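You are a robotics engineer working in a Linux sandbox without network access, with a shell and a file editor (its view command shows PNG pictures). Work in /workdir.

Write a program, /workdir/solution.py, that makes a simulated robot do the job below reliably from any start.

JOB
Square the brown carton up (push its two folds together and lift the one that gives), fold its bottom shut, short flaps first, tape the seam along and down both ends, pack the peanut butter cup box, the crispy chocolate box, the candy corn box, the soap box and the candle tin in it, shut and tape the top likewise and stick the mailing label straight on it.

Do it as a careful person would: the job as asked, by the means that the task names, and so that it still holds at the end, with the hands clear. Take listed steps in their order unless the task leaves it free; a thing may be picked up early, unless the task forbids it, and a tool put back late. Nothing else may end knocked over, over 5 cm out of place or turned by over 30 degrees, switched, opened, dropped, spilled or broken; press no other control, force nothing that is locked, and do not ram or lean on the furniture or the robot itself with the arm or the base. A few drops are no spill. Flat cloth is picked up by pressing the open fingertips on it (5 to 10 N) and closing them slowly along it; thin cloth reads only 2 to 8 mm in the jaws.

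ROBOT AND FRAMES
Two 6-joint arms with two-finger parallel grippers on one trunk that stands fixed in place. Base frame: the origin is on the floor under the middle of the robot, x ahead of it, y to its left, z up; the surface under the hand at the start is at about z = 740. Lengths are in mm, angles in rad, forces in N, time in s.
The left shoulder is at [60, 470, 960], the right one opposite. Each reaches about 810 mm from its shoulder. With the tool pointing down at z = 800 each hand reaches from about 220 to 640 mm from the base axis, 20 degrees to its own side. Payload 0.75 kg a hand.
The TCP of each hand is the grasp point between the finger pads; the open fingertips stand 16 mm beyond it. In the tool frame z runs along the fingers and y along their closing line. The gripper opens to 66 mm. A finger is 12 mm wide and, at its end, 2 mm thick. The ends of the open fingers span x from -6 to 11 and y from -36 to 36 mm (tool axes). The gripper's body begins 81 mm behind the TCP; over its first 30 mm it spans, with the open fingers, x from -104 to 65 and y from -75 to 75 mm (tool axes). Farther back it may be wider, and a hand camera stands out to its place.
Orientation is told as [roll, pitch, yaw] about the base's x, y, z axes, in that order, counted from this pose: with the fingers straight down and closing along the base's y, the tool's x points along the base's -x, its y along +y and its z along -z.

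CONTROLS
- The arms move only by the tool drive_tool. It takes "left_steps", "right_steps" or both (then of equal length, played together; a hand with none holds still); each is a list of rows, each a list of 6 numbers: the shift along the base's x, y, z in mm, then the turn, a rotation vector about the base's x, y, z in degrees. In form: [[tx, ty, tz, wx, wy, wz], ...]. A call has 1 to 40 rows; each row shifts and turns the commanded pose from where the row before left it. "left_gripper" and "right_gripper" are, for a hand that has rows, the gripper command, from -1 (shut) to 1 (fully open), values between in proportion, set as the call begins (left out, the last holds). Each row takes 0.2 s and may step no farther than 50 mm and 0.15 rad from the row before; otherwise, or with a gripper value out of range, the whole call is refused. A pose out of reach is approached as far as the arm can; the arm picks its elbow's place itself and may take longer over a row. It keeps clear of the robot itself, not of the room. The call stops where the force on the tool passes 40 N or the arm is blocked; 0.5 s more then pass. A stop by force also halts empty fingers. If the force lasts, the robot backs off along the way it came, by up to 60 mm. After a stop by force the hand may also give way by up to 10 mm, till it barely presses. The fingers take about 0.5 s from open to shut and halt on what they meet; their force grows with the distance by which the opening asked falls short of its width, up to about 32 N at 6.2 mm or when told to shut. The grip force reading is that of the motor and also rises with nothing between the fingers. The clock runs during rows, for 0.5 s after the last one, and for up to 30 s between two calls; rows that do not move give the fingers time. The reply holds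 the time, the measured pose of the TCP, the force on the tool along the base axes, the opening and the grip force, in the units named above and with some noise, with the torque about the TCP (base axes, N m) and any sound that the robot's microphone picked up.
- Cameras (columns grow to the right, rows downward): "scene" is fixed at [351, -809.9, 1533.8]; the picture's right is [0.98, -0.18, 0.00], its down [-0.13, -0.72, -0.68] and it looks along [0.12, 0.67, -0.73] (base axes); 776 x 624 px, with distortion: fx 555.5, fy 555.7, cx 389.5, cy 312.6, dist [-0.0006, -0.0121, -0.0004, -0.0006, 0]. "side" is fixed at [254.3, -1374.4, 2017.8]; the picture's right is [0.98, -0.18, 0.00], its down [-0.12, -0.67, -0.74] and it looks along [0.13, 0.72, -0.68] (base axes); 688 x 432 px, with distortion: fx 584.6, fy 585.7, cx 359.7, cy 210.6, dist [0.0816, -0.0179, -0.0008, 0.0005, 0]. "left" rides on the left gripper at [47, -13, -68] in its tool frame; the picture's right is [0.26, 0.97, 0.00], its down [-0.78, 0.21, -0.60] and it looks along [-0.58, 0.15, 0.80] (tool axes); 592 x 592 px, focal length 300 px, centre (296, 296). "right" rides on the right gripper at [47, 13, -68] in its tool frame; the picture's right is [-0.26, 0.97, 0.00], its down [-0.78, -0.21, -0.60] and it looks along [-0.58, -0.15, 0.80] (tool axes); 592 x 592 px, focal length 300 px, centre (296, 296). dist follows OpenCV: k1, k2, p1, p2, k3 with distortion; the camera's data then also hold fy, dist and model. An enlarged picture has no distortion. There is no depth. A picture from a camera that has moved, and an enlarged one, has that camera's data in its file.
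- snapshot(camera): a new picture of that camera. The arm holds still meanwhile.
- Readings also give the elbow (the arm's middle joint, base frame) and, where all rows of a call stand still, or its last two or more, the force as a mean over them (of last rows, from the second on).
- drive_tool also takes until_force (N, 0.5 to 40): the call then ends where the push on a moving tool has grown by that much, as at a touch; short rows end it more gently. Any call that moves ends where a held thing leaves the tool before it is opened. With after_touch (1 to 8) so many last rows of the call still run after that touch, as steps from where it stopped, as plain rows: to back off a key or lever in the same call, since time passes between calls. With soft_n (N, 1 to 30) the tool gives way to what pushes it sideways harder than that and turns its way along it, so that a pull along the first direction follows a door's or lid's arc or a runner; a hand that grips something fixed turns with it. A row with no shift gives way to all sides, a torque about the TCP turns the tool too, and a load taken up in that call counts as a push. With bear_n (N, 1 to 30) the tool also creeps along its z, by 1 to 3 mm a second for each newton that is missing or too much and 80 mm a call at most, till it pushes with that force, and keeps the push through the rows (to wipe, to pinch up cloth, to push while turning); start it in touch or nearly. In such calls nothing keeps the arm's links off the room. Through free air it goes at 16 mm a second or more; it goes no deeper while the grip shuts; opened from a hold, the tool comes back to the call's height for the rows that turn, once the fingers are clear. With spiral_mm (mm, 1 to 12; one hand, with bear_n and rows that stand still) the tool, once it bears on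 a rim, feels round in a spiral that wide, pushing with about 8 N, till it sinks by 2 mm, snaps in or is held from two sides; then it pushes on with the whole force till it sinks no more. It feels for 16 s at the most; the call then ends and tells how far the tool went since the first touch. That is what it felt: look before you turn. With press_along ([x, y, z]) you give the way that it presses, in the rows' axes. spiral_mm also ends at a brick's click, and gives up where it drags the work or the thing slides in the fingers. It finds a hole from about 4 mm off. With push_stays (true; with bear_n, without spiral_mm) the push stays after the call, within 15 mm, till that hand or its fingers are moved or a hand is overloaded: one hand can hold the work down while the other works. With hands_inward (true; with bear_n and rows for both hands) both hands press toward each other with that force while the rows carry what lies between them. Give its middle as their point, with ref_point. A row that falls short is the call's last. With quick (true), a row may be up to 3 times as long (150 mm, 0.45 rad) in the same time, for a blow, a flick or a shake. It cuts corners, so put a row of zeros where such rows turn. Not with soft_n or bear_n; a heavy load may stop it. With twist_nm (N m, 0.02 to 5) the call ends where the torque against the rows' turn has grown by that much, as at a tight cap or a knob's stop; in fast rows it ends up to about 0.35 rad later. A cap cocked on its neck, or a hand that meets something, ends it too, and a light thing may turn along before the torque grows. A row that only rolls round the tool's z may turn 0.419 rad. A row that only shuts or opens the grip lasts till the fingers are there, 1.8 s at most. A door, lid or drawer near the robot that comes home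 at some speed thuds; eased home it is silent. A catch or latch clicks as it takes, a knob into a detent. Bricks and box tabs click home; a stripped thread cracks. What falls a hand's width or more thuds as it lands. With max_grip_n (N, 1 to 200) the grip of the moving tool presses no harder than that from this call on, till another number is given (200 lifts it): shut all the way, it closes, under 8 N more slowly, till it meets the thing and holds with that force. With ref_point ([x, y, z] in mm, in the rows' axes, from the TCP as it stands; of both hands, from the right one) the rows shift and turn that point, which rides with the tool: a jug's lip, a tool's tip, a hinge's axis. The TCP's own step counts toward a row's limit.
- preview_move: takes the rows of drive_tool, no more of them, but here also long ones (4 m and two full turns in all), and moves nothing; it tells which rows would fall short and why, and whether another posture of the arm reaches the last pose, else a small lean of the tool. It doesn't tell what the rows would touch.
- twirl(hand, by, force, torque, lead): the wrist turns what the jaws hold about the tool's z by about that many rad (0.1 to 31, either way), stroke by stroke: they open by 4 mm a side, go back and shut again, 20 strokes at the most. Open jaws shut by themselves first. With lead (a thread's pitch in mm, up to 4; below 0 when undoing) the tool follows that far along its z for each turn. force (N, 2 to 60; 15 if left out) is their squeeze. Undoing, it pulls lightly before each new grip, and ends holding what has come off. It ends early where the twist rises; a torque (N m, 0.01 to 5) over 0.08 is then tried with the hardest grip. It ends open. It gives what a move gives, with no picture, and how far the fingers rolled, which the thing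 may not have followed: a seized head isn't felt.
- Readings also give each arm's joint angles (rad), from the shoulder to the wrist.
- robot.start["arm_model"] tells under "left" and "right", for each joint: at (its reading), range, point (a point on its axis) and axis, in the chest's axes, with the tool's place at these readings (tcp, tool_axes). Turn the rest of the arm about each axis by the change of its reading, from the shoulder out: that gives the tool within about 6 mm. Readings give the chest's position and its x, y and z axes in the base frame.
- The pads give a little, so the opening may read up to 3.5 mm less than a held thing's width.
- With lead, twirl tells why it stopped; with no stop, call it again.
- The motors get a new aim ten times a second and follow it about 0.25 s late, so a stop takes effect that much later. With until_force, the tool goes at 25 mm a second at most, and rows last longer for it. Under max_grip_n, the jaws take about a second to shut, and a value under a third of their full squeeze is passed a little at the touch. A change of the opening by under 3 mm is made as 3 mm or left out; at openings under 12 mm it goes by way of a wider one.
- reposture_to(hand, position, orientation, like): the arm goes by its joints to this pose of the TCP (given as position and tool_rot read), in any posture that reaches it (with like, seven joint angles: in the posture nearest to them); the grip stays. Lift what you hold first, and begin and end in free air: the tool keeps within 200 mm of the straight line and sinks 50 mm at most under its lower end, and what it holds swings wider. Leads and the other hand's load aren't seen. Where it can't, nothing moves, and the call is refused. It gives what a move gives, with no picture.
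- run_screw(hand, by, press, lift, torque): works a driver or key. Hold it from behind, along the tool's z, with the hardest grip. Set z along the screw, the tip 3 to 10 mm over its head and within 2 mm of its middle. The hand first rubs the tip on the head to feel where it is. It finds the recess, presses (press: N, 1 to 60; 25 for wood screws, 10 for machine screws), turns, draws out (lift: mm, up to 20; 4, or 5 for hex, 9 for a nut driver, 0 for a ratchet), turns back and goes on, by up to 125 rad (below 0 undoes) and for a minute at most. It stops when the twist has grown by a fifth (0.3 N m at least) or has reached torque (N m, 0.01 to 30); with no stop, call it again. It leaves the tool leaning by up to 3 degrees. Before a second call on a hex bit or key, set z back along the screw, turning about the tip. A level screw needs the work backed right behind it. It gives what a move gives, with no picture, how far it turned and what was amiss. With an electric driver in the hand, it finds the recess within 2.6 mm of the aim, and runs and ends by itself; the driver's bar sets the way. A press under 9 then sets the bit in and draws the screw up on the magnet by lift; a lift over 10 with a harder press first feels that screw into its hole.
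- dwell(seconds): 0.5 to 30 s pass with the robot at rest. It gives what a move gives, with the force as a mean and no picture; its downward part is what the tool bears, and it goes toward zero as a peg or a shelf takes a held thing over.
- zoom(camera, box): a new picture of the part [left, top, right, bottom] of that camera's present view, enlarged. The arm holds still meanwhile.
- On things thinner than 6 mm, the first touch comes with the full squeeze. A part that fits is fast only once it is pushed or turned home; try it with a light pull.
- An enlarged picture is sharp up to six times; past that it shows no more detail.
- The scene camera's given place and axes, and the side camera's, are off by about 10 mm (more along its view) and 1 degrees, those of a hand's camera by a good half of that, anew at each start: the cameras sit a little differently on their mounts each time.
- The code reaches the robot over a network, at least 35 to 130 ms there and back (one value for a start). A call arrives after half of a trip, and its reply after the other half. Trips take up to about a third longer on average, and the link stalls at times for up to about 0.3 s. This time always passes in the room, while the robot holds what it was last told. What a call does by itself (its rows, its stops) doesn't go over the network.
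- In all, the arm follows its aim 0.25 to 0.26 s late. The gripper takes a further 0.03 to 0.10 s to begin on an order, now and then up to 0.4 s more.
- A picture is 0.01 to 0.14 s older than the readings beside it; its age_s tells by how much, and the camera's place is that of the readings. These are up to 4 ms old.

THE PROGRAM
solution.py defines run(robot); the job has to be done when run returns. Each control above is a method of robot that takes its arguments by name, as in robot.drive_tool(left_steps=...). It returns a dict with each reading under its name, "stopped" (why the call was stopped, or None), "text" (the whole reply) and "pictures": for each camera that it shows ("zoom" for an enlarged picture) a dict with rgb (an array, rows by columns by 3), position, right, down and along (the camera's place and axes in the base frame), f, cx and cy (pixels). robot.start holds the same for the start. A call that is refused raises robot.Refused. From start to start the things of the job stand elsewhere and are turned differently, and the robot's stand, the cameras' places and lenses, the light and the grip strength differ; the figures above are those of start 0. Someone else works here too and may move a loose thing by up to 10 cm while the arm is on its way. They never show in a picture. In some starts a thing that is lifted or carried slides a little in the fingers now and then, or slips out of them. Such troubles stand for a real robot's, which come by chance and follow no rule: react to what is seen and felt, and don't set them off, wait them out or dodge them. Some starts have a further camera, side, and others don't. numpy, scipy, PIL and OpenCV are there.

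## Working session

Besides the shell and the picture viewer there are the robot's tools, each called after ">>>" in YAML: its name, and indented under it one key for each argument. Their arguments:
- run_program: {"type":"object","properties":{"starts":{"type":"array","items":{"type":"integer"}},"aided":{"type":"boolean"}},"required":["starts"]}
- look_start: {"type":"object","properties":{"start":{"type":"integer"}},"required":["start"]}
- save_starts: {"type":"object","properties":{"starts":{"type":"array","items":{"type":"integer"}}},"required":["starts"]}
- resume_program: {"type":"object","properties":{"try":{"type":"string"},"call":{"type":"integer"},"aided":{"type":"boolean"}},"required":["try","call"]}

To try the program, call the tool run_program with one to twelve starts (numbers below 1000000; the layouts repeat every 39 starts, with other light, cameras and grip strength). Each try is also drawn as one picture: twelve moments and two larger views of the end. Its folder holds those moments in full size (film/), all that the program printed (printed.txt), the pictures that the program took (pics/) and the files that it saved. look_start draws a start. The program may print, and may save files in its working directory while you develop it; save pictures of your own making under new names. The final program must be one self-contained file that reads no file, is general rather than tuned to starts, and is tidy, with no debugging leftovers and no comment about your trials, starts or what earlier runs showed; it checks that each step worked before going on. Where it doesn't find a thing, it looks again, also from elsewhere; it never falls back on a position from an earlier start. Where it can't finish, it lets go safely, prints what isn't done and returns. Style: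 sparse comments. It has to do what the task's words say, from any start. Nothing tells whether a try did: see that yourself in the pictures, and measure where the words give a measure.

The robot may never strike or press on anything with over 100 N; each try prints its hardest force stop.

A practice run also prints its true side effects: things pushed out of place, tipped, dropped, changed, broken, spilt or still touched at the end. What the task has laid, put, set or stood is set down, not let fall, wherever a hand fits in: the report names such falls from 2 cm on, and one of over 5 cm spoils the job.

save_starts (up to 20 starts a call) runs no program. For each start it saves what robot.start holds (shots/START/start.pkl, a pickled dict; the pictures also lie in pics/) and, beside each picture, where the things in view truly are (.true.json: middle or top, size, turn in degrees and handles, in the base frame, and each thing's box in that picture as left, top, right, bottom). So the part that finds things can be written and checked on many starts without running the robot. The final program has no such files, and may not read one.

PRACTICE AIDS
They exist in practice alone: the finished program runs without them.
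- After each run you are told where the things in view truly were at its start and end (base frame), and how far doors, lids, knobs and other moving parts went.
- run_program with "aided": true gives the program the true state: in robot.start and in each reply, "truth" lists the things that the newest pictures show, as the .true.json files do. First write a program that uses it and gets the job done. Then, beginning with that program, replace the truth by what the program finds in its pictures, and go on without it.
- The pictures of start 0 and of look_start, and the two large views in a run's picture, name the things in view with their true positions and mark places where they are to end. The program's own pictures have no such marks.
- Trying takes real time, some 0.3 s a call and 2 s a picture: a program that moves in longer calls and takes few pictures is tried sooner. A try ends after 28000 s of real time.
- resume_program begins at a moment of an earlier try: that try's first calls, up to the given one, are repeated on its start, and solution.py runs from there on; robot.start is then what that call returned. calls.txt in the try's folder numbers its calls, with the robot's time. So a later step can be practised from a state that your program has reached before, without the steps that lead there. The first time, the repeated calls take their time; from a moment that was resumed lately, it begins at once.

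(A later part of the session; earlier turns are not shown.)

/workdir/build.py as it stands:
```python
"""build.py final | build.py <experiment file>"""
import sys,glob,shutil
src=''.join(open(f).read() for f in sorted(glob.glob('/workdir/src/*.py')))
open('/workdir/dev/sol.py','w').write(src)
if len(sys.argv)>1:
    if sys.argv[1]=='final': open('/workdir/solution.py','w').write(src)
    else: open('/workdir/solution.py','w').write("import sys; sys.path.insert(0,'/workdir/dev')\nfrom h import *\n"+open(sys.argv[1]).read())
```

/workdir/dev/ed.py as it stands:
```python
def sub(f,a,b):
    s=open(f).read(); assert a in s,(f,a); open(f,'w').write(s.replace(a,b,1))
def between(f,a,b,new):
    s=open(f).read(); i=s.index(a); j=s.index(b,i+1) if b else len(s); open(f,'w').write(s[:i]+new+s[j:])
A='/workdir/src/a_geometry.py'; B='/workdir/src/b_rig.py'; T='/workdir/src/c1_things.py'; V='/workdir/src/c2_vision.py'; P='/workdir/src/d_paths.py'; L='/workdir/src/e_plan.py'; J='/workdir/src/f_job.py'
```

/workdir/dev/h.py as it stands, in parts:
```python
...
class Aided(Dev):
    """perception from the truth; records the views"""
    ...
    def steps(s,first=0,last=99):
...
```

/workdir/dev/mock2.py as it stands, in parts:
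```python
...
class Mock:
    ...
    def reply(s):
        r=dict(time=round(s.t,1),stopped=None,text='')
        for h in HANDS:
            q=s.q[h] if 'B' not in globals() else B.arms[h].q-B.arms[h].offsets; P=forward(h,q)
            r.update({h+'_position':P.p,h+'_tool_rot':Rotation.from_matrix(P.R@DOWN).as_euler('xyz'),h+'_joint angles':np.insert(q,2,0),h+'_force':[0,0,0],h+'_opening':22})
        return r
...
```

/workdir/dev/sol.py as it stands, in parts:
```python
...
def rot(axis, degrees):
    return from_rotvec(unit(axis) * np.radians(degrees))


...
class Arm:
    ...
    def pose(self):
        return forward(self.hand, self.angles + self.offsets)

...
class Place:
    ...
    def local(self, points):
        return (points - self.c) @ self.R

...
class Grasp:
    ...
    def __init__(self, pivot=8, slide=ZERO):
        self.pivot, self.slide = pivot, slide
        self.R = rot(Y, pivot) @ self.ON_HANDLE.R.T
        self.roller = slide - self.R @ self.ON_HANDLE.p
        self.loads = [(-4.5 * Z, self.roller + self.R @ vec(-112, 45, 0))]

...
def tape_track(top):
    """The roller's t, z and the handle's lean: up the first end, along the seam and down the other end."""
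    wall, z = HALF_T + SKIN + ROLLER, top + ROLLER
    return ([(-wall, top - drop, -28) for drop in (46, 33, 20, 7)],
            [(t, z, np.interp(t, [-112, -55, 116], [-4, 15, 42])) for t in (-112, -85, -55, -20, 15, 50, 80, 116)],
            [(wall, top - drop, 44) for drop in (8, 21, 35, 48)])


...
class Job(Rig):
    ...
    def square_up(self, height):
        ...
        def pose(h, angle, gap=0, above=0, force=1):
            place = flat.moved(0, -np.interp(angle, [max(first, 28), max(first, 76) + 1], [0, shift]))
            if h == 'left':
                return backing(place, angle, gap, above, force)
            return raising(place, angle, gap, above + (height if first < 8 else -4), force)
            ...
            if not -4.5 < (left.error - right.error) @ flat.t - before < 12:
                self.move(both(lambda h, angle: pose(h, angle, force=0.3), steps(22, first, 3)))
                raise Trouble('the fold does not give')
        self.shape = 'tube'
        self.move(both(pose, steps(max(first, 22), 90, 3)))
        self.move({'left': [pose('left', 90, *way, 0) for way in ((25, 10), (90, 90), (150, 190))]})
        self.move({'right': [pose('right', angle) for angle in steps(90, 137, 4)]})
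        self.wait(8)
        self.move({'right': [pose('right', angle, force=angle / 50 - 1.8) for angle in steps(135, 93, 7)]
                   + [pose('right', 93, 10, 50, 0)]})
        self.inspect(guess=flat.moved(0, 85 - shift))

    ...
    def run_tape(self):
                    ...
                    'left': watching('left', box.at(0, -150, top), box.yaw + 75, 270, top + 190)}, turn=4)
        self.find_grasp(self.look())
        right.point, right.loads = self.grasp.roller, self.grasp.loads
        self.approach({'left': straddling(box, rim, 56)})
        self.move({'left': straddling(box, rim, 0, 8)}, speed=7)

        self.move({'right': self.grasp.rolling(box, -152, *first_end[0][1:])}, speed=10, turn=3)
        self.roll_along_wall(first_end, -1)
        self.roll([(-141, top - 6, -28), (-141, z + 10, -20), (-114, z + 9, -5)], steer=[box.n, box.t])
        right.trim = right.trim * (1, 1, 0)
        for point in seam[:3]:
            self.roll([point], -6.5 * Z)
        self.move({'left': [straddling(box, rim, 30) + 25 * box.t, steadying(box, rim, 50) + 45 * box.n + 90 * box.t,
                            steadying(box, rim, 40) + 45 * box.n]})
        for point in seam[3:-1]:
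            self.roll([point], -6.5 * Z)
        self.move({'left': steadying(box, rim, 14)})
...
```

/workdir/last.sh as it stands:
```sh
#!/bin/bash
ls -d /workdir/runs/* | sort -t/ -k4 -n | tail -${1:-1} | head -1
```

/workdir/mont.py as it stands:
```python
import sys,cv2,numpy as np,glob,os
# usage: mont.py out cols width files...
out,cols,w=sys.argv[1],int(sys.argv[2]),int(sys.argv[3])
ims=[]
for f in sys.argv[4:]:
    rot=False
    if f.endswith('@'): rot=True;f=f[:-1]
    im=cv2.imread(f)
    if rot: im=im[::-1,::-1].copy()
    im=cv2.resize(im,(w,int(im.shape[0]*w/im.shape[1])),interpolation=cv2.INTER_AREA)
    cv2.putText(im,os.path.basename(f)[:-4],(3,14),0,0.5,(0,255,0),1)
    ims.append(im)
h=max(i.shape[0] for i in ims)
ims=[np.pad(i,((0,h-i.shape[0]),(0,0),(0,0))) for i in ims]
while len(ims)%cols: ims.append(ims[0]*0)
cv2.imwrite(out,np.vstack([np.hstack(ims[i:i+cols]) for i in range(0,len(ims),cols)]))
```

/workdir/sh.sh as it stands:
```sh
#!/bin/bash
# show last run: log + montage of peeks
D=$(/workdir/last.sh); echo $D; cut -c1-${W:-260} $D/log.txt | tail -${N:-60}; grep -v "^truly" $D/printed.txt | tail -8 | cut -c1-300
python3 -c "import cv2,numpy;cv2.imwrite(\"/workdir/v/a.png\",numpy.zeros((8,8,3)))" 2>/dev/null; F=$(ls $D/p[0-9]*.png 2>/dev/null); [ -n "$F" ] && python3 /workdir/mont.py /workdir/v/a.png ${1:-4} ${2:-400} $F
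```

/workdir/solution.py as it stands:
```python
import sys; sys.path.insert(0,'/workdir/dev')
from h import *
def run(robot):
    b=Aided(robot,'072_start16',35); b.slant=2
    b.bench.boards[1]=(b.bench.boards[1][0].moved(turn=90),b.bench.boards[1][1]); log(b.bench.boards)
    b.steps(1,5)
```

>>> resume_program:
  try: "072_start16"
  call: 35
  aided: true

```text
start 16: the program ran to its end; ended at 209 s after 67 calls; force stops 0; side effects: none; picture: runs/082_start16/film.png
truly, at the start (base frame, mm): brown carton middle [439.0, 75.0, 742.0], turned -90.0 degrees; peanut butter cup box middle [611.0, 437.0, 760.0], turned -6.0 degrees; brown carton inside top [394.0, 75.0, 828.0], turned -90.0 degrees; crispy chocolate box middle [601.0, 345.0, 759.0], turned -4.0 degrees; candy corn box middle [477.0, 452.0, 761.0], turned -9.0 degrees; soap box middle [472.0, 359.0, 761.0], turned -6.0 degrees; candle tin middle [384.0, 408.0, 764.0], turned -96.0 degrees; mailing label middle [464.0, -469.0, 821.0], turned -90.0 degrees; brown carton back bottom flap middle [345.0, -95.0, 752.0], turned to 0.0 degrees (shut 90.0, open 0.0); brown carton front bottom flap middle [345.0, 75.0, 742.0], turned to 0.0 degrees (shut 90.0, open 0.0); brown carton left bottom flap middle [349.0, 110.0, 749.0], turned to 0.0 degrees (shut 90.0, open 0.0); brown carton back wall middle [439.0, -95.0, 752.0], turned to 178.0 degrees (shut 90.0, open 0.0); brown carton right bottom flap middle [349.0, -130.0, 745.0], turned to -0.0 degrees (shut 90.0, open 0.0); brown carton left wall middle [439.0, 110.0, 749.0], turned to 2.0 degrees (shut 90.0, open 0.0); brown carton right wall middle [439.0, -130.0, 745.0], turned to 2.0 degrees (shut 90.0, open 0.0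); brown carton back top flap middle [533.0, -95.0, 752.0], turned to 0.0 degrees (shut 90.0, open 0.0)
truly, at the end (base frame, mm): brown carton middle [345.0, -72.0, 876.0], turned -40.0 degrees; peanut butter cup box middle [611.0, 437.0, 760.0], turned -6.0 degrees; crispy chocolate box middle [601.0, 345.0, 759.0], turned -4.0 degrees; candy corn box middle [477.0, 452.0, 761.0], turned -9.0 degrees; soap box middle [472.0, 359.0, 761.0], turned -6.0 degrees; candle tin middle [384.0, 408.0, 764.0], turned -96.0 degrees; mailing label middle [464.0, -469.0, 821.0], turned -90.0 degrees; brown carton front bottom flap middle [368.0, -45.0, 953.0], turned to 53.0 degrees (shut 90.0, open 0.0); brown carton back bottom flap middle [440.0, 30.0, 953.0], turned to 53.1 degrees (shut 90.0, open 0.0); brown carton left bottom flap middle [343.0, 42.0, 920.0], turned to 94.9 degrees (shut 90.0, open 0.0); brown carton right bottom flap middle [465.0, -58.0, 920.0], turned to 93.9 degrees (shut 90.0, open 0.0); brown carton left wall middle [311.0, 71.0, 876.0], turned to 87.7 degrees (shut 90.0, open 0.0); brown carton back wall middle [463.0, 56.0, 876.0], turned to 92.3 degrees (shut 90.0, open 0.0); brown carton right wall middle [497.0, -87.0, 876.0], turned to 87.7 degrees (shut 90.0, open 0.0); brown carton left top flap middle [311.0, 71.0, 787.0], turned to -0.0 degrees (shut 90.0, open 0.0); brown carton front top flap middle [346.0, -72.0, 783.0], turned to 0.4 degrees (shut 90.0, open 0.0)
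truly, parts that move: brown carton back bottom flap turns from 90 (shut) to 0 (open) degrees: 0 at the start, 0 to 90.5 on the way, 53.1 at the end; brown carton front bottom flap turns from 90 (shut) to 0 (open) degrees: 0 at the start, 0 to 90.5 on the way, 53 at the end; brown carton left bottom flap turns from 90 (shut) to 0 (open) degrees: 0 at the start, -0.2 to 156.3 on the way, 94.9 at the end; brown carton back wall turns from 90 (shut) to 0 (open) degrees: 178 at the start, 45 to 178 on the way, 92.3 at the end; brown carton right bottom flap turns from 90 (shut) to 0 (open) degrees: -0 at the start, -0.2 to 154.5 on the way, 93.9 at the end; brown carton left wall turns from 90 (shut) to 0 (open) degrees: 2 at the start, 2 to 135 on the way, 87.7 at the end; brown carton right wall turns from 90 (shut) to 0 (open) degrees: 2 at the start, 2 to 135 on the way, 87.7 at the end; brown carton back top flap turns from 90 (shut) to 0 (open) degrees: 0 at the start, 0 to 0.7 on the way, 0.5 at the end
```

```bash
cd /workdir && W=230 ./sh.sh 3 500
```

```text
/workdir/runs/082_start16
[((459.0, -395.0) turned 0.0, (165, 140)), ((512.0, 403.0) turned 174.0, (160, 100))]
--- 1 step_square call 35 t=46.0
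[53] t=90.1 tube (421.5, -19.0) turned 1.2 d[ -3.5 -19. ] 1.2 wall 92.5 z 829.0 tilt 0 
--- 2 step_stand call 54 t=90.1
[66] t=120.1 bottom up (382.5, -2.0) turned 0.2 d[-2.5 -2. ] 0.2 wall 89.0 z 876.0 tilt 90 sL=-0 sR=-0 lR=0 lL=0
--- 3 step_bottom_short call 67 t=120.1
[77] t=157.1 bottom up (382.0, -3.5) turned 0.9 d[-0.5 -1.5] 0.7 wall 89.0 z 876.0 tilt 90 sL=95 sR=94 lR=0 lL=0
--- 4 step_bottom_long call 78 t=157.1
[90] t=189.1 bottom up (385.5, -2.5) turned 11.1 d[3.5 0.9] 10.2 wall 88.4 z 876.0 tilt 90 sL=95 sR=94 lR=53 lL=53
--- 5 step_twist call 91 t=189.1
[100] t=206.8 bottom up (404.0, -8.0) turned 49.7 d[-1.5  1.6] -1.5 wall 87.7 z 876.0 tilt 90 sL=95 sR=94 lR=53 lL=53
```

View /workdir/v/a.png

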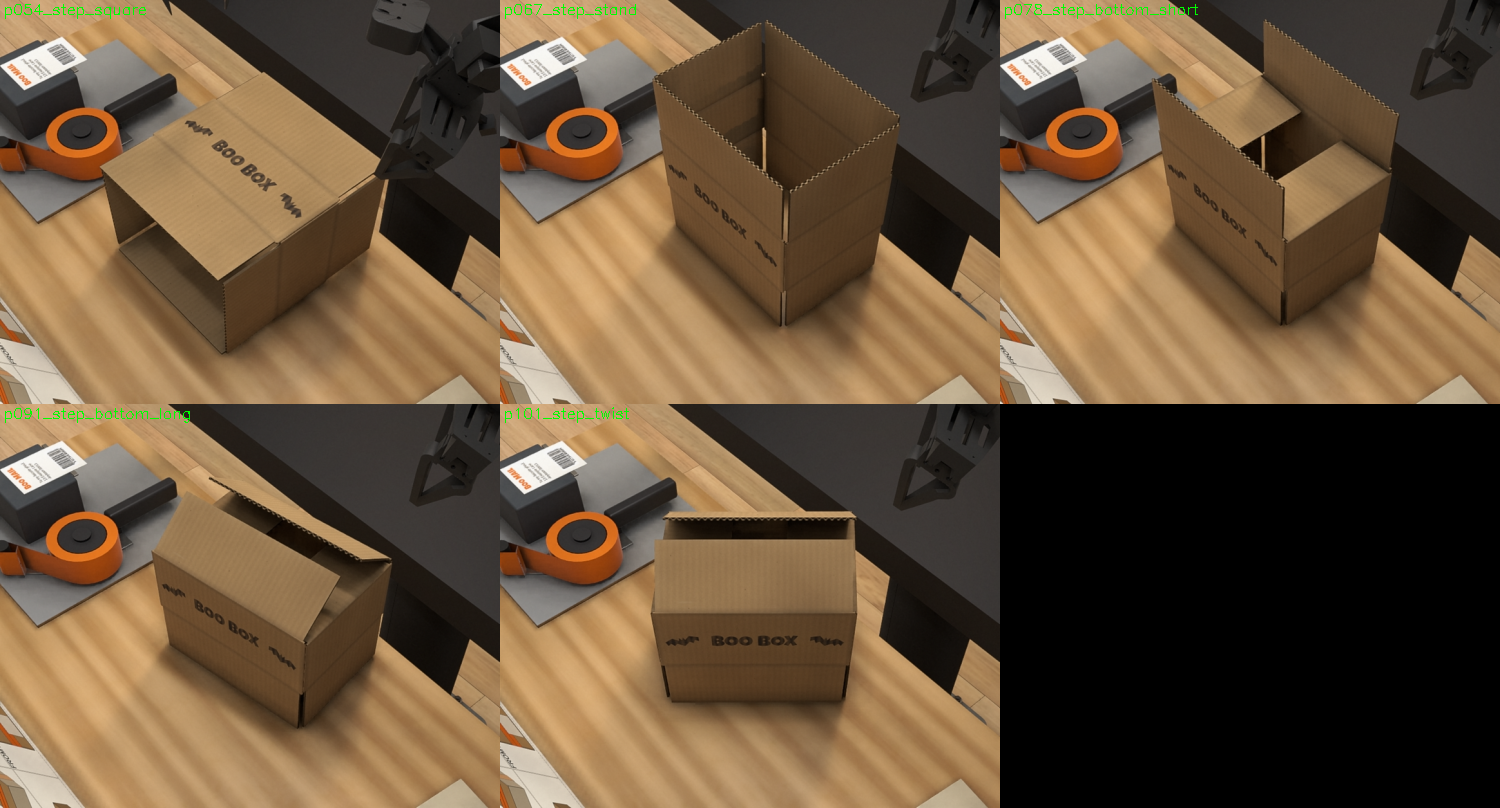

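```bash
cd /workdir && python3 - <<'E'
import sys; sys.path.insert(0,'dev')
from ed import *
sub(J,"""for angle in steps(135, 93, 7)]
                   + [pose('right', 93, 10, 50, 0)]})""","""for angle in steps(135, 105, 6)]
                   + [pose('right', 100, 10, 50, 0)]})""")
E
cat > exp/full.py <<'E'
def run(robot):
    b=Aided(robot,'082_start16',101); b.verbose=True
    roll=b.roll
    def r(*a,**k):
        roll(*a,**k); A=b.arms['right']; log(' ',b.count,b.box.local(A.tip),b.box.R.T@-A.error,'F',b.box.R.T@b.reply['right_force'])
    Aided.roll=lambda s,*a,**k:r(*a,**k)
    b.steps(6,6)
E
python3 build.py exp/full.py
```

```text
(no output)
```

>>> resume_program:
  try: "082_start16"
  call: 101
  aided: true

```text
start 16: the program ran to its end; ended at 287 s after 39 calls; force stops 0; side effects: parcel gun is still touched; parcel back bottom is still touched; picture: runs/083_start16/film.png
truly, at the start (base frame, mm): brown carton middle [439.0, 75.0, 742.0], turned -90.0 degrees; peanut butter cup box middle [611.0, 437.0, 760.0], turned -6.0 degrees; brown carton inside top [394.0, 75.0, 828.0], turned -90.0 degrees; crispy chocolate box middle [601.0, 345.0, 759.0], turned -4.0 degrees; candy corn box middle [477.0, 452.0, 761.0], turned -9.0 degrees; soap box middle [472.0, 359.0, 761.0], turned -6.0 degrees; candle tin middle [384.0, 408.0, 764.0], turned -96.0 degrees; mailing label middle [464.0, -469.0, 821.0], turned -90.0 degrees; brown carton back bottom flap middle [345.0, -95.0, 752.0], turned to 0.0 degrees (shut 90.0, open 0.0); brown carton front bottom flap middle [345.0, 75.0, 742.0], turned to 0.0 degrees (shut 90.0, open 0.0); brown carton left bottom flap middle [349.0, 110.0, 749.0], turned to 0.0 degrees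 (shut 90.0, open 0.0); brown carton back wall middle [439.0, -95.0, 752.0], turned to 178.0 degrees (shut 90.0, open 0.0); brown carton right bottom flap middle [349.0, -130.0, 745.0], turned to -0.0 degrees (shut 90.0, open 0.0); brown carton left wall middle [439.0, 110.0, 749.0], turned to 2.0 degrees (shut 90.0, open 0.0); brown carton right wall middle [439.0, -130.0, 745.0], turned to 2.0 degrees (shut 90.0, open 0.0); brown carton back top flap middle [533.0, -95.0, 752.0], turned to 0.0 degrees (shut 90.0, open 0.0)
truly, at the end (base frame, mm): brown carton middle [345.0, -71.0, 876.0], turned -40.0 degrees; peanut butter cup box middle [611.0, 437.0, 760.0], turned -6.0 degrees; crispy chocolate box middle [601.0, 345.0, 759.0], turned -4.0 degrees; candy corn box middle [477.0, 452.0, 761.0], turned -9.0 degrees; soap box middle [472.0, 359.0, 761.0], turned -6.0 degrees; candle tin middle [384.0, 408.0, 764.0], turned -96.0 degrees; mailing label middle [464.0, -469.0, 821.0], turned -90.0 degrees; brown carton back bottom flap middle [435.0, 24.0, 927.0], turned to 90.4 degrees (shut 90.0, open 0.0); black tape gun middle [314.0, 68.0, 1084.0], turned -41.0 degrees; brown carton back wall middle [463.0, 57.0, 876.0], turned to 92.3 degrees (shut 90.0, open 0.0); brown carton right bottom flap middle [465.0, -57.0, 920.0], turned to 93.8 degrees (shut 90.0, open 0.0); brown carton front bottom flap middle [373.0, -38.0, 927.0], turned to 90.3 degrees (shut 90.0, open 0.0); brown carton left bottom flap middle [343.0, 43.0, 920.0], turned to 94.9 degrees (shut 90.0, open 0.0); brown carton right wall middle [497.0, -86.0, 876.0], turned to 87.7 degrees (shut 90.0, open 0.0); brown carton back top flap middle [463.0, 57.0, 783.0], turned to 0.6 degrees (shut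 90.0, open 0.0); brown carton left wall middle [311.0, 72.0, 876.0], turned to 87.7 degrees (shut 90.0, open 0.0)
truly, parts that move: brown carton back bottom flap turns from 90 (shut) to 0 (open) degrees: 0 at the start, 0 to 90.5 on the way, 90.4 at the end; brown carton front bottom flap turns from 90 (shut) to 0 (open) degrees: 0 at the start, 0 to 90.5 on the way, 90.3 at the end; brown carton left bottom flap turns from 90 (shut) to 0 (open) degrees: 0 at the start, -0.2 to 156.3 on the way, 94.9 at the end; brown carton back wall turns from 90 (shut) to 0 (open) degrees: 178 at the start, 45 to 178 on the way, 92.3 at the end; brown carton right bottom flap turns from 90 (shut) to 0 (open) degrees: -0 at the start, -0.2 to 154.5 on the way, 93.8 at the end; brown carton left wall turns from 90 (shut) to 0 (open) degrees: 2 at the start, 2 to 135 on the way, 87.7 at the end; brown carton right wall turns from 90 (shut) to 0 (open) degrees: 2 at the start, 2 to 135 on the way, 87.7 at the end; brown carton back top flap turns from 90 (shut) to 0 (open) degrees: 0 at the start, 0 to 0.7 on the way, 0.6 at the end
```

```bash
cd /workdir && N=90 W=230 ./sh.sh 1 900
```

```text
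/workdir/runs/083_start16
--- 6 tape call 101 t=206.8
  grasp [-10.8   3.3  -2. ] [-0.   0.3 -0.   0.   0.6  0.   0.2 -0.1] 21.8
  124 [  -2.  -136.9  880.9] [-2.   1.1 -2.1] F [10.2 -7.2 -3.6]
  125 [  -0.  -136.1  883.7] [-0.  -0.1  0.7] F [ 1.5 -5.6 -6.3]
  126 [   0.5 -135.2  895.3] [ 0.5  0.8 -0.7] F [-8.7  2.3 -6.4]
  127 [   1.  -135.7  909.1] [1.  0.3 0.1] F [-9.   2.4 -7. ]
  128 [  -0.6 -135.4  921. ] [-0.6  0.6 -1. ] F [-7.8  1.1 -7.3]
  129 [  -1.5 -113.9  949.9] [-1.5  0.1 -0.6] F [10.3 -4.1  0. ]
  heard 130 rip
  130 [  -0.3 -117.2  941.3] [-0.3 -5.2 -0.2] F [ 7.4 -3.   5.8]
  heard 131 rip
  131 [  1.2 -91.5 941.7] [ 1.2 -6.5  0.2] F [ 5.3 -1.6  6.5]
  heard 132 rip
  132 [ -2.3 -60.  942.7] [-2.3 -5.   1.2] F [-0.2 -0.8  6. ]
  heard 134 rip, rip
  134 [  0.4 -26.8 942.1] [ 0.4 -6.8  0.6] F [-6.1 -2.1 -0.5]
  heard 135 rip, rip
  135 [ -0.2   8.1 942.6] [-0.2 -6.9  1.1] F [-7.1 -2.4  0.5]
  heard 136 rip
  136 [  1.3  44.3 942.6] [ 1.3 -5.7  1.1] F [-6.4 -3.7 -0.3]
  heard 137 rip, rip
  137 [  0.8  73.5 942.5] [ 0.8 -6.5  1. ] F [1.4 1.2 3.7]
TROUBLE the right hand cannot reach [ 281.  113. 1108.]
[139]  t=286.3 | l [462.7  17.4 931.6] e[-3.1 -0.9  2.6] r0.7 F[-1.9  3.1 12.1] o65.5 | r [348.   40.6 941.3] e[ 7.5 -5.3 -0.2] r0.3 F[ 0.8 -3.5  0.9] o21.8
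      C [345.0, -71.0, 876.0] y-40.0 t90, back B=90, back T=1, back wall=92, front B=90, left B=95, right B=94, right wall=88
```

View /workdir/v/a.png

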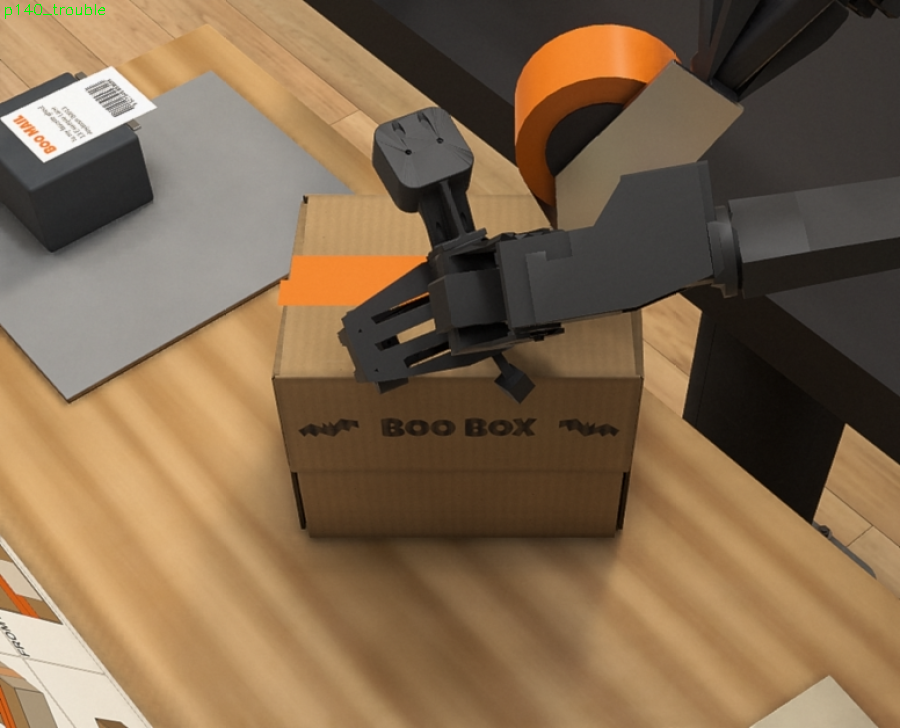

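```bash
cd /workdir && for r in 062 063; do echo == $r; tail -32 runs/${r}_start16/solution.py | cut -c1-220; cut -c1-150 runs/${r}_start16/log.txt | head -40; done 2>/dev/null | head -130
```

```text
== 062
    W=lambda u,z,lean,F=ZERO: G(u,z,lean,F,S,-(z-top+25)*np.tan(np.radians(S)))
    def say(tag=''):
        A=R.pose.R@Gt; q=R.angles; d=q-inverse('right',R.sent,q)-deflection('right',q+R.offsets,R.loads)
        log(f'[{b.count}] {tag} tnz',K@(R.tip-c),'e',K@-R.error,'trim',K@R.trim,'lean %.1f'%np.degrees(np.arctan2(-A[:,0]@t,-A[2,0])),'dq',d*1000,R.opening,b.heard); b.heard=''
    def pk(tag,cam='side'):
        b.peek(tag,at=R.tip,r=190,cam=cam,show=False); g=b.thing('black tape gun'); A=R.pose.R@Gt; C=b.thing('brown carton')
        if g: log('     gun err',K@(vec(*g['centre'])-R.tip-A@vec(-141,50,0)),'tilt',g['tilt'],'%.1f'%np.degrees(np.arccos(A[2,2])),C and (C['centre'],C['yaw']))
    z=top+12.5; rips=[]
    def roll(*way,tag='',axes=n,speed=5):
        b.move(dict(right=list(way)),speed=speed,turn=1.6); say(tag); rips.append(tag); b.correct('right',axes,.5)
    b.move(dict(right=[W(-165,top,-20),W(-150,top-46,-28)]),speed=10,turn=3); say('near'); b.settle(['right']); say('near')
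    R.trim=R.trim-t*(t@R.trim); roll(W(-138,top-46,-28),W(-136,top-46,-28,2.5*t),tag='pressA',axes=[n,Z])
    [roll(W(-136,top-d,-28,2.5*t),axes=[n,Z]) for d in (38,30,22,14,7)]
    roll(W(-141,top-6,-28),G(-141,z+12,-20,skew=8),G(-114,z+10,-5),tag='over',axes=[n,t]); R.trim=R.trim*(1,1,0)
    roll(G(-112,z,-4,-3.5*Z),tag='land')
    for u in (-85,-55): roll(G(u,z,np.interp(u,[-112,-55],[-4,15]),-3.5*Z))
    pk('top')
    RL=aim(-n*sin(40)-Z*cos(40),y=-t)
    b.shift(dict(left=Z*30+t*30)); b.move(dict(left=[placed(c+68*n+60*t+(top+31)*Z,RL),placed(c+68*n+(top+16)*Z,RL)])); b.settle(['left'])
    b.move(dict(left=placed(c+68*n+top*Z,RL,-6*Z)),speed=6); b.status('held')
    for u in (-25,5,35,65,95,116): roll(G(u,z,np.interp(u,[-55,116],[15,42]),-3.5*Z))
    pk('top2')
    roll(G(116,z+8,42),G(146,z+8,44,skew=8),W(146,top-10,45),tag='round',axes=[n,t,Z]); b.settle(['right'],3); say('round')
    R.trim=R.trim-t*(t@R.trim); roll(W(138,top-10,45),W(136,top-10,45,-2.5*t),tag='pressB',axes=[n,Z])
    [roll(W(136,top-d,45,-2.5*t),axes=[n,Z]) for d in (18,26,34,42,50)]
    roll(W(136,top-50,33,-2.5*t),tag='cut'); roll(W(160,top-50,30),tag='off'); roll(G(160,top+50,15,skew=10),speed=12)
    b.shift(dict(left=Z*60+n*50)); b.move(dict(left=Pose(vec(380,260,1020),DOWN)))
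    ro=vec(598,-382,775); Fg=rot(Z,-1); g=placed(ro,Fg@Gt.T,point=roller)
    b.move(dict(right=G(-60,top+60,10)),speed=20); b.swing(dict(right=g+Z*200),turn=4); b.move(dict(right=g+Z*40),speed=15); b.settle(['right']); b.status('low'); b.tr()
    b.move(dict(right=g),speed=5); R.loads=[]; R.point=TIP; b.grip(['right'],22,2); b.grip(['right'],66,3); b.move(dict(right=g+Z*110),speed=15); b.tr()
    b.swing(dict(right=Pose(vec(420,-330,960),DOWN)))
    b.swing(dict(right=eye('right',vec(545,-160,950),c-123*t+800*Z),left=eye('left',vec(250,130,960),c+123*t+800*Z))); b.hp('right'); b.hp('left'); b.peek('end',at=c+800*Z,r=200); b.wait(.5); b.save()
[0.755, 0.0, 0.656] [151.3  34.4 108.8]
[453] near tnz [-148.3    8.3  800.4] e [1.7 2.2 1.4] trim [0. 0. 0.] lean -29.8 dq [  2.5 -12.6   7.8   2.9  -1.5  -2.2] 21.8 
[456] near tnz [-153.3    5.6  799.2] e [-3.3 -0.4  0.2] trim [-3.6  1.   1. ] lean -29.3 dq [ -5.3 -16.7  11.6   9.2  -1.   -2.8] 21.8 
[457] pressA tnz [-135.1    8.8  797.8] e [ 0.9  2.7 -1.2] trim [0. 1. 1.] lean -29.5 dq [-28.8  22.8  -8.   -1.   -5.9 -21.5] 21.8 
  heard 458 rip
[458]  tnz [-135.1   -1.5  805.7] e [ 0.9 -5.2 -1.3] trim [ 0.  -0.4  1.6] lean -29.9 dq [-18.6  24.8 -12.3   3.6  -3.9 -42.4] 21.8 rip
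[459]  tnz [-135.6   -1.9  812.7] e [ 0.4 -3.3 -2.3] trim [0.  2.2 2.2] lean -29.9 dq [-18.9  25.8 -11.1   0.7  -6.4 -40.1] 21.8 
[460]  tnz [-134.9    1.4  826.5] e [1.1 2.3 3.5] trim [0.  3.9 3.4] lean -30.3 dq [-16.   25.7   3.5   6.4  -9.7 -26.6] 21.8 
[461]  tnz [-134.1   -2.8  830.2] e [ 1.9  0.3 -0.8] trim [-0.   2.7  1.6] lean -30.1 dq [-14.3  25.6 -14.5   4.1 -10.7 -33.9] 21.8 
[462]  tnz [-135.    -5.7  837.6] e [ 1.  -0.5 -0.4] trim [-0.   2.6  2. ] lean -29.7 dq [-15.1  20.2  -6.6   6.3 -11.8 -45.9] 21.8 
[463] over tnz [-112.7    0.3  863.5] e [ 1.3  0.3 -4. ] trim [0.  2.8 2.2] lean -5.6 dq [ -5.2  28.7 -13.1   8.8  11.9  -2.5] 21.8 
  heard 464 snap, rip
[464] land tnz [-116.5    3.2  856.7] e [-4.5  3.2 -0.8] trim [-0.7  2.7  0. ] lean -3.8 dq [ -8.   12.2 -20.7   5.8   1.7  17.1] 21.8 snap, rip
  heard 465 rip
[465]  tnz [-89.3   1.4 857. ] e [-4.3  1.4 -0.5] trim [-0.7  1.1  0. ] lean 5.4 dq [ -4.3   8.5 -17.3  -3.1  -4.    2.9] 21.8 rip
  heard 466 rip, rip
[466]  tnz [-58.9   0.9 857.1] e [-3.9  0.9 -0.4] trim [-0.7  0.4  0. ] lean 15.2 dq [ -8.1   6.9 -14.6   7.4  -6.1 -22.3] 21.8 rip, rip
     gun err [-2.7  2.4 -0.2] tilt 89 90.1 ([358.0, -94.0, 792.0], 151.0)
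[470] held t=884.0 | l [430.8  43.7 847.2] e[-0.3  1.3  2.2] r0.3 F[ 2.4  2.4 12.3] o66.0 | r [447.4 -44.9 856.9] e[ 1.4 -1.1 -0.6] r0.2 F[ 2.8  3.8 -
  heard 471 rip
[471]  tnz [-30.7  -0.9 856.3] e [-5.7 -0.9 -1.2] trim [-0.7 -0.1  0. ] lean 20.3 dq [ -7.6   8.3 -14.7  -7.9 -11.2 -19. ] 21.8 rip
  heard 472 rip
[472]  tnz [  0.6  -1.3 856.7] e [-4.4 -1.3 -0.8] trim [-0.7  0.4  0. ] lean 25.4 dq [ -3.  -19.7  -9.8 -11.1  -9.3 -30.6] 21.8 rip
[473]  tnz [ 29.7   0.8 857.4] e [-5.3  0.8 -0.1] trim [-0.7  1.   0. ] lean 29.8 dq [ -7.1 -16.4   2.4  -5.7  -4.8 -36.7] 21.8 
[474]  tnz [ 60.2   0.4 856.9] e [-4.8  0.4 -0.6] trim [-0.7  0.6  0. ] lean 34.4 dq [ -7.2 -16.2   3.5  -8.8  -2.2 -35.3] 21.8 
[475]  tnz [ 92.5   1.9 856.3] e [-2.5  1.9 -1.2] trim [-0.7  0.4  0. ] lean 38.9 dq [ -5.9 -13.7   0.9  -9.7  -5.1 -39.4] 21.8 
  heard 476 snap
[476]  tnz [113.8   0.5 857.3] e [-2.2  0.5 -0.2] trim [-0.7 -0.5  0. ] lean 42.2 dq [ -4.3 -18.3   6.6 -14.4  -4.2 -37.7] 21.8 snap
     gun err [-2.7  2.8 -0.3] tilt 89 90.1 ([357.0, -93.0, 792.0], 150.0)
[478] round tnz [143.6  -4.9 835.2] e [-2.4 -0.6  0.2] trim [-0.7 -0.8  0. ] lean 46.7 dq [ -4.1 -10.7 -18.5  10.9  -3.7 -25.2] 21.8 
[478] round tnz [143.6  -4.9 835.2] e [-2.4 -0.6  0.2] trim [ 0.5 -0.5 -0.1] lean 46.7 dq [ -4.1 -10.7 -18.5  10.9  -3.7 -25.2] 21.8 
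[479] pressB tnz [139.3  -3.5 834.6] e [ 3.3  0.8 -0.4] trim [ 0.  -0.5 -0.1] lean 46.5 dq [ 34.9  18.7 -10.5   0.1  -0.3  18.2] 22.0 
  heard 480 rip
[480]  tnz [139.3  -1.  829. ] e [3.3 1.  2. ] trim [-0.  -0.9  0.1] lean 46.7 dq [ 35.5 -17.4  -7.   -5.7  -2.6  14.9] 22.0 rip
[481]  tnz [138.9   1.5 818.8] e [ 2.9  1.2 -0.2] trim [-0.  -1.4 -0.9] lean 46.5 dq [ 33.  -12.2   5.4  -0.6  -1.5  13.1] 22.0 
[482]  tnz [139.1   4.6 812.7] e [3.1 2.  1.7] trim [-0.  -2.  -0.8] lean 46.7 dq [ 33.3 -11.8   2.   -4.6  -0.6  11. ] 22.0 
[483]  tnz [138.9   6.1 803.5] e [2.9 1.2 0.5] trim [-0.  -3.  -1.6] lean 46.5 dq [ 31.1 -14.    2.5  -3.   -5.4   8.6] 22.0 
[484]  tnz [139.7   8.1 795.4] e [3.7 0.9 0.4] trim [-0.  -3.6 -1.9] lean 46.6 dq [ 32.4 -14.    3.4  -6.6  -7.    8. ] 22.0 
  heard 485 snap
[485] cut tnz [140.2   5.5 795.7] e [ 4.2 -1.7  0.7] trim [-0.  -4.1 -2.1] lean 34.7 dq [ 37.7  15.6 -15.2  -3.7  -1.1  11. ] 22.0 snap
== 063
import sys; sys.path.insert(0,'/workdir/dev')
from h import *
def run(robot):
    b=Dev(robot,'062_start16',472); b.watch=['black tape gun','C']
    L,R=b.arms['left'],b.arms['right']
    c=vec(398,-17,0); F=rot(Z,60.8); n,t=F@X,F@Y; top=845; K=np.array([t,n,Z])
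    roller=R.point; Gt=rot(Y,8.3)@Rotation.from_matrix([[0.652,0,0.758],[0,-1,0],[0.758,0,-0.652]]).as_matrix()
    def G(u,z,lean,F=ZERO,skew=0,side=0):
        A=rot(t,-skew)@rot(-n,lean)@np.column_stack([-Z,-t,-n])
        return placed(c+u*t+z*Z+side*n,A@Gt.T,F,roller)
    def say(tag=''):
        A=R.pose.R@Gt; q=R.angles; d=q-inverse('right',R.sent,q)-deflection('right',q+R.offsets,R.loads)
        log(f'[{b.count}] {tag} tnz',K@(R.tip-c),'axis',K@A[:,2]*57.3,'lean %.1f'%np.degrees(np.arctan2(-A[:,0]@t,-A[2,0])),'dq',d*1000,b.heard); b.heard=''
    z=top+12.5
    def roll(*way,tag='',axes=n,speed=5):
        b.move(dict(right=list(way)),speed=speed,turn=1.6); say(tag); b.correct('right',axes,.5)
    for u in (20,35,50,65,80,95,116): roll(G(u,z,np.interp(u,[-55,116],[15,42]),-6.5*Z))
    roll(G(116,z+8,42),G(146,z+8,44),G(146,top-8,44),tag='round',axes=[n,t,Z]); b.settle(['right'],3); say('round')
    R.trim=R.trim-t*(t@R.trim); roll(G(138,top-8,44),G(136,top-8,44,-2.5*t),tag='pressB',axes=[n,Z])
    [roll(G(136,top-d,44,-2.5*t),axes=[n,Z]) for d in (16,24,32,40,48)]
    roll(G(136,top-48,33,-2.5*t),tag='cut'); roll(G(160,top-48,30),tag='off'); roll(G(160,top+50,15,skew=10),speed=12)
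    b.peek('end',at=c+800*Z,r=200)
[473]  tnz [ 14.5  -0.7 857. ] axis [  0.1 -57.3   0.4] lean 27.3 dq [ -8.3 -20.1  -5.2  -8.1  -4.3 -55.8] 
  heard 474 rip
[474]  tnz [ 27.7  -1.7 856.1] axis [  0.2 -57.3   0.5] lean 29.5 dq [-13.1 -23.6   2.7  -8.1  -8.  -61.8] rip
  heard 475 rip
[475]  tnz [ 45.    1.3 857.5] axis [  0.2 -57.3   0. ] lean 31.9 dq [ -7.5 -22.9   0.5 -19.7  -5.6 -55.6] rip
  heard 476 rip
[476]  tnz [ 59.9   0.2 857.2] axis [  0.5 -57.3   0.1] lean 34.2 dq [ -7.6 -21.   -1.9 -18.3   0.3 -61.4] rip
[477]  tnz [ 73.7   0.2 856.4] axis [  0.5 -57.3   0.2] lean 36.5 dq [-10.8 -20.9   0.1 -18.4  -1.4 -67.9] 
  heard 478 rip
[478]  tnz [ 89.1   0.6 856.4] axis [  0.4 -57.3   0.2] lean 38.9 dq [-11.1 -20.6  -0.6 -17.2  -2.8 -77. ] rip
  heard 479 rip
[479]  tnz [112.2   1.5 857. ] axis [  0.5 -57.3  -0.2] lean 41.7 dq [ -9.6 -23.1   0.8 -21.4  -3.2 -73. ] rip
[480] round tnz [144.5   0.5 836.3] axis [ -0.2 -57.3   0.2] lean 44.8 dq [  0.3  -9.6 -17.1   2.9   9.6 -19. ] 
[480] round tnz [144.5   0.5 836.3] axis [ -0.2 -57.3   0.2] lean 44.8 dq [  0.3  -9.6 -17.1   2.9   9.6 -19. ] 
[481] pressB tnz [138.7   1.3 836.3] axis [ -0.5 -57.3   0. ] lean 44.4 dq [ 35.   24.7 -18.3  12.9   1.1  14.4] 
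  heard 482 rip
[482]  tnz [138.    2.7 829.7] axis [ -0.7 -57.3  -0.4] lean 44.5 dq [ 34.4 -12.4 -14.4   2.7  -3.   20.7] rip
  heard 483 rip
[483]  tnz [137.7   2.  822.2] axis [ -0.4 -57.3  -0.6] lean 44.4 dq [ 32.9 -11.4 -19.2   3.   -0.1  22.9] rip
[484]  tnz [137.5  -0.  812.1] axis [ -0.6 -57.3  -0.4] lean 44.2 dq [ 31.7 -14.8 -11.1   3.7  -5.5  24.2] 
  heard 485 rip
[485]  tnz [137.2   0.3 806. ] axis [ -0.7 -57.3  -0.2] lean 44.5 dq [ 31.8 -13.9 -16.2   6.7  -3.9  13.1] rip
[486]  tnz [137.    0.3 797.4] axis [ -0.5 -57.3  -0.4] lean 44.4 dq [ 31.5 -13.4 -16.2   4.2  -2.1  18.5] 
  heard 487 snap
[487] cut tnz [139.3  -5.3 794.4] axis [ -1.2 -57.3   0.7] lean 33.8 dq [ 38.4  20.7 -12.7   0.9  -1.9  47.2] snap
[488] off tnz [159.1  -0.3 795.3] axis [ -0.7 -57.3   0.5] lean 30.6 dq [ -2.9 -12.5   9.4  -5.2   1.   -8.9] 
[489]  tnz [159.3  -3.4 889.6] axis [ -0.3 -56.5  -9.4] lean 15.7 dq [  6.5  18.2  -4.7 -13.7   6.4   8.5] 
      C [357.0, -93.0, 792.0] y150.0 t90, back B=90, back T=90, back wall=92, black tape gun [257.0, 34.0, 1037.0] y4.0 t99, front T=90, left T=90, le
```

```bash
cd /workdir
python3 - <<'E'
import sys; sys.path.insert(0,'dev')
from ed import *
sub(P,"self.R = rot(Y, pivot) @ self.ON_HANDLE.R.T","self.R = rot(Y, -pivot) @ self.ON_HANDLE.R.T")
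sub(L,"[(-wall, top - drop, -28) for","[(-wall, top - drop, -37) for")
sub(J,"self.roll([(-141, top - 6, -28), (-141, z + 10, -20)","self.roll([(-141, top - 6, -37), (-141, z + 10, -25)")
E
python3 build.py; cat dev/sim.py
```

```text
"""kinematic + collision dry run of the job: sim.py [starts]"""
import sys,os; sys.path.insert(0,'/workdir/dev')
from sol import *
import sol, lay, inspect as insp
np.set_printoptions(precision=1, suppress=True, linewidth=220)
def bench(s):
    L=lay.layout(s); lab=Place(*L['label'][:2],L['tyaw']); T={t:Place(*u['centre'][:2],u['yaw']) for t,u in zip(TREATS,L['treats'])}
    return Bench(lab.moved(-199,469),[(lab.moved(-5,74),TOOL_BOARD),(T[TREATS[0]].moved(-95,-45),TREAT_BOARD)],lab.moved(135,93),lab,T),Place(*L['c'][:2],L['yaw'])
def boxpts(lo,hi,n=(3,3,2)): return np.array(list(itertools.product(*[np.linspace(a,b,k) for a,b,k in zip(lo,hi,n)])))
BODY=[((-34,-75,-100),(25,75,-72)),((-113,-25,-140),(-60,25,-92)),((25,-12,-96),(65,25,-73)),((-35,-35,-230),(35,35,-100))]
def handpts(o):
    f=[(x,s*(o/2+y),z) for s in(1,-1) for x,y,z in((-1,1.5,16),(9,1.5,16),(-14,12,-20),(17,12,-12),(-27,26,-55),(24,20,-38),(29,26,-52))]
    return np.vstack([f]+[boxpts(*b,(3,5,2) if i==0 else (3,2,3)) for i,b in enumerate(BODY)])
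GUN=np.array([ROLL_AT+(54*cos(a),54*sin(a),z) for a in range(0,360,30) for z in(-27,27)]+[(x,y,z) for x in(-294,-230) for y in(23,43) for z in(-15,15)]+[(0,0,-25),(0,0,25),(-12,25,25),(-12,25,-25)])
def depth(P,lo,hi): return np.minimum(P-lo,np.array(hi)-P).min(1).max()
class Mock:
    def __init__(s,n):
        import pickle; s.start=pickle.load(open(f'/workdir/shots/{n}/start.pkl','rb')); s.t=0; s.o=by_hand(lambda h:66); s.calls=0; s.pics=0
class Sim(Job):
    def __init__(s,n):
        s.n=n; super().__init__(Mock(n)); s.issues={}; s.B,s.flat=bench(n); s.held=None; s.notes=[]
    def where(s): return next(f'{f.function}@{f.lineno}' for f in insp.stack(0) if f.function in vars(Job) and f.function not in('approach','rise','roll','pat','look'))+':'+s.shape[:3]
    def issue(s,k,v):
        k=s.w+' '+k; s.issues[k]=max(s.issues.get(k,-1e9),v)
    def call(s,c,**k):
        s.robot.calls+=1; s.robot.t+=k.get('seconds',0); return dict(stopped=None)
    def look(s,hands=HANDS): s.robot.pics+=len(hands); return []
    def calibrate(s,v): pass
    def reposture(s,h,goal,near=None): a=s.arms[h]; a.goal=goal; a.q=a.angles=inverse(h,goal,near); a.sent=a.command(goal,a.q)
    def find_things(s,v): s.bench,s.box=s.B,s.flat
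    def find_carton(s,v,g):
        s.box=g; f=[x.function for x in insp.stack(0)]
        if 'tip_up' in f: s.angles={(k,h):0 for k in('short','long') for h in HANDS}; s.notes.append(f'up{g}')
        if 'twist' in f or 'slide_flat' in f or 'tip_over' in f: s.notes.append(f[2][:5]+str(g))
        if 'fold_short_flaps' in f: s.angles.update({('short',h):90 if h=='right' or s.shape!='upright' else 61 for h in HANDS})
        if 'hold_long_flaps' in f: s.angles={(k,h):53 if k=='long' else 90 for k in('short','long') for h in HANDS}
        return True
    def find_gun(s,v): return True
    find_label=find_gun
    def find_grasp(s,v): s.grasp=Grasp(8)
    def find_treat(s,t,v): s.held=t; return True
    def find_label_in_hand(s,v,spot): return spot
    def drive(s,paths,**k):
        s.w=s.where(); n=len(next(iter(paths.values()))); s.robot.t+=n*.2+.6; s.robot.calls+=1
        for h in paths:
            if h+'_gripper' in k:
                o=(k[h+'_gripper']+1)*33
                if o==0 and 'take_gun' in s.w: o=22
                if o==0 and 'pick' in s.w: o=s.held.width
                s.arms[h].opening=o
        for i in range(n):
            for h in paths:
                a=s.arms[h]; q0=a.q; sent=a.sent; g=paths[h][i]
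                q=inverse(h,g,a.q); a.goal,a.q,a.angles=g,q,q
                if np.abs(q-q0).max()>.3: s.issue(h[0]+' jump',np.abs(q-q0).max())
                if joint_room(q)<.08: s.issue(h[0]+f' limit{np.argmin(np.minimum(q-LOWEST,HIGHEST-q))+1}',-joint_room(q))
                if q[4]<.15: s.issue(h[0]+' q5',-q[4])
                if stretch(h,g)>590: s.issue(h[0]+' reach',stretch(h,g))
                M=shoulder_moment(h,q,a.loads)
                if M>1.51: s.issue(h[0]+' M',M*100)
            if s.bench is None: continue
            P={h:a.goal.p+handpts(a.opening)@a.goal.R.T for h,a in s.arms.items()}
            if s.grasp: g=s.arms['right'].goal; P['gun']=g.at(s.grasp.roller)+GUN@(g.R@s.grasp.R).T
            B=s.bench
            obs=[('platform',Place(0,0,0),(-300,-700,700),(178,700,832)),('feeder',B.label,(-33,-60,740),(85,60,821)),('card',B.label,(270,249,740),(460,669,760))]+[('card',B.label,(270+.36*z,249,740),(400,669,740+z)) for z in(70,140,200,265)]
            if not s.grasp: obs+=[('roll',B.gun,(-159,36,740),(-59,80,804)),('roll',B.gun,(-131,8,740),(-87,108,804)),('roll',B.gun,(-147,20,740),(-71,96,804)),('handle',B.gun,(-294,23,740),(-167,43,790))]
            obs+=[(t.name[:4],p,(-t.length/2,-t.width/2,740),(t.length/2,t.width/2,746+t.height)) for t,p in B.treats.items() if not(t is s.held and s.w[:4] in('pick','pack','brin'))]
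            free=[f.function for f in insp.stack(0)[:6]]
            if 'swing' in free or s.w[:4] in('take','retu','pick','brin','loca'):
                H=s.clear_height()-25; hf={'flat':(137,205),'tube':(137,124),'on its side':(137,124)}.get(s.shape,FOOTPRINT)
                if s.w[:4] not in('insp',) and s.shape!='flat' and len(paths)+(s.w[:4]!='fold')>1: obs.append(('carton',s.box,(-hf[0],-hf[1],740),(*hf,H if not(s.w[:3] in('lab','run')) else s.rim+2)))
            for h,p in P.items():
                if i%2 and i<n-1: continue
                for name,pl,lo,hi in obs:
                    if name in('handle','roll') and s.w[:4] in('take','retu') and h=='right': continue
                    d=depth(pl.local(p),lo,hi)
                    if d>-3: s.issue(f'{h[0]} hits {name}',d)
                if p[:,2].min()<738: s.issue(h[0]+' table',740-p[:,2].min())
                o='left' if h!='left' else 'right'; g=s.arms[o].goal; loc=(p-g.p)@g.R
                d=max(depth(loc,*b) for b in BODY+[((-20,-s.arms[o].opening/2-12,-72),(20,s.arms[o].opening/2+12,10))])
                if d>-8: s.issue(h[0]+' hits other hand',d)
    def settle(s,*a,**k): s.robot.t+=.8; s.robot.calls+=1
if __name__=='__main__':
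    import time; tot={}
    for n in [int(a) for a in sys.argv[1:] if a.isdigit()] or range(39):
        t0=time.time(); j=Sim(n)
        for st in j.STEPS[:int(os.environ.get('N',99))]: getattr(j,st)()
        if '-v' in sys.argv: print(n,f't={j.robot.t:.0f} calls={j.robot.calls} pics={j.robot.pics} cpu={time.time()-t0:.0f}',j.flat,*[x.replace(' turned','') for x in j.notes])
        for k,v in j.issues.items(): tot.setdefault(k,[]).append((v,n))
    for k,v in sorted(tot.items()): print(k,len(v),' '.join(f'{n}:{x:.3g}' for x,n in sorted(v)[::-1][:7]))
```

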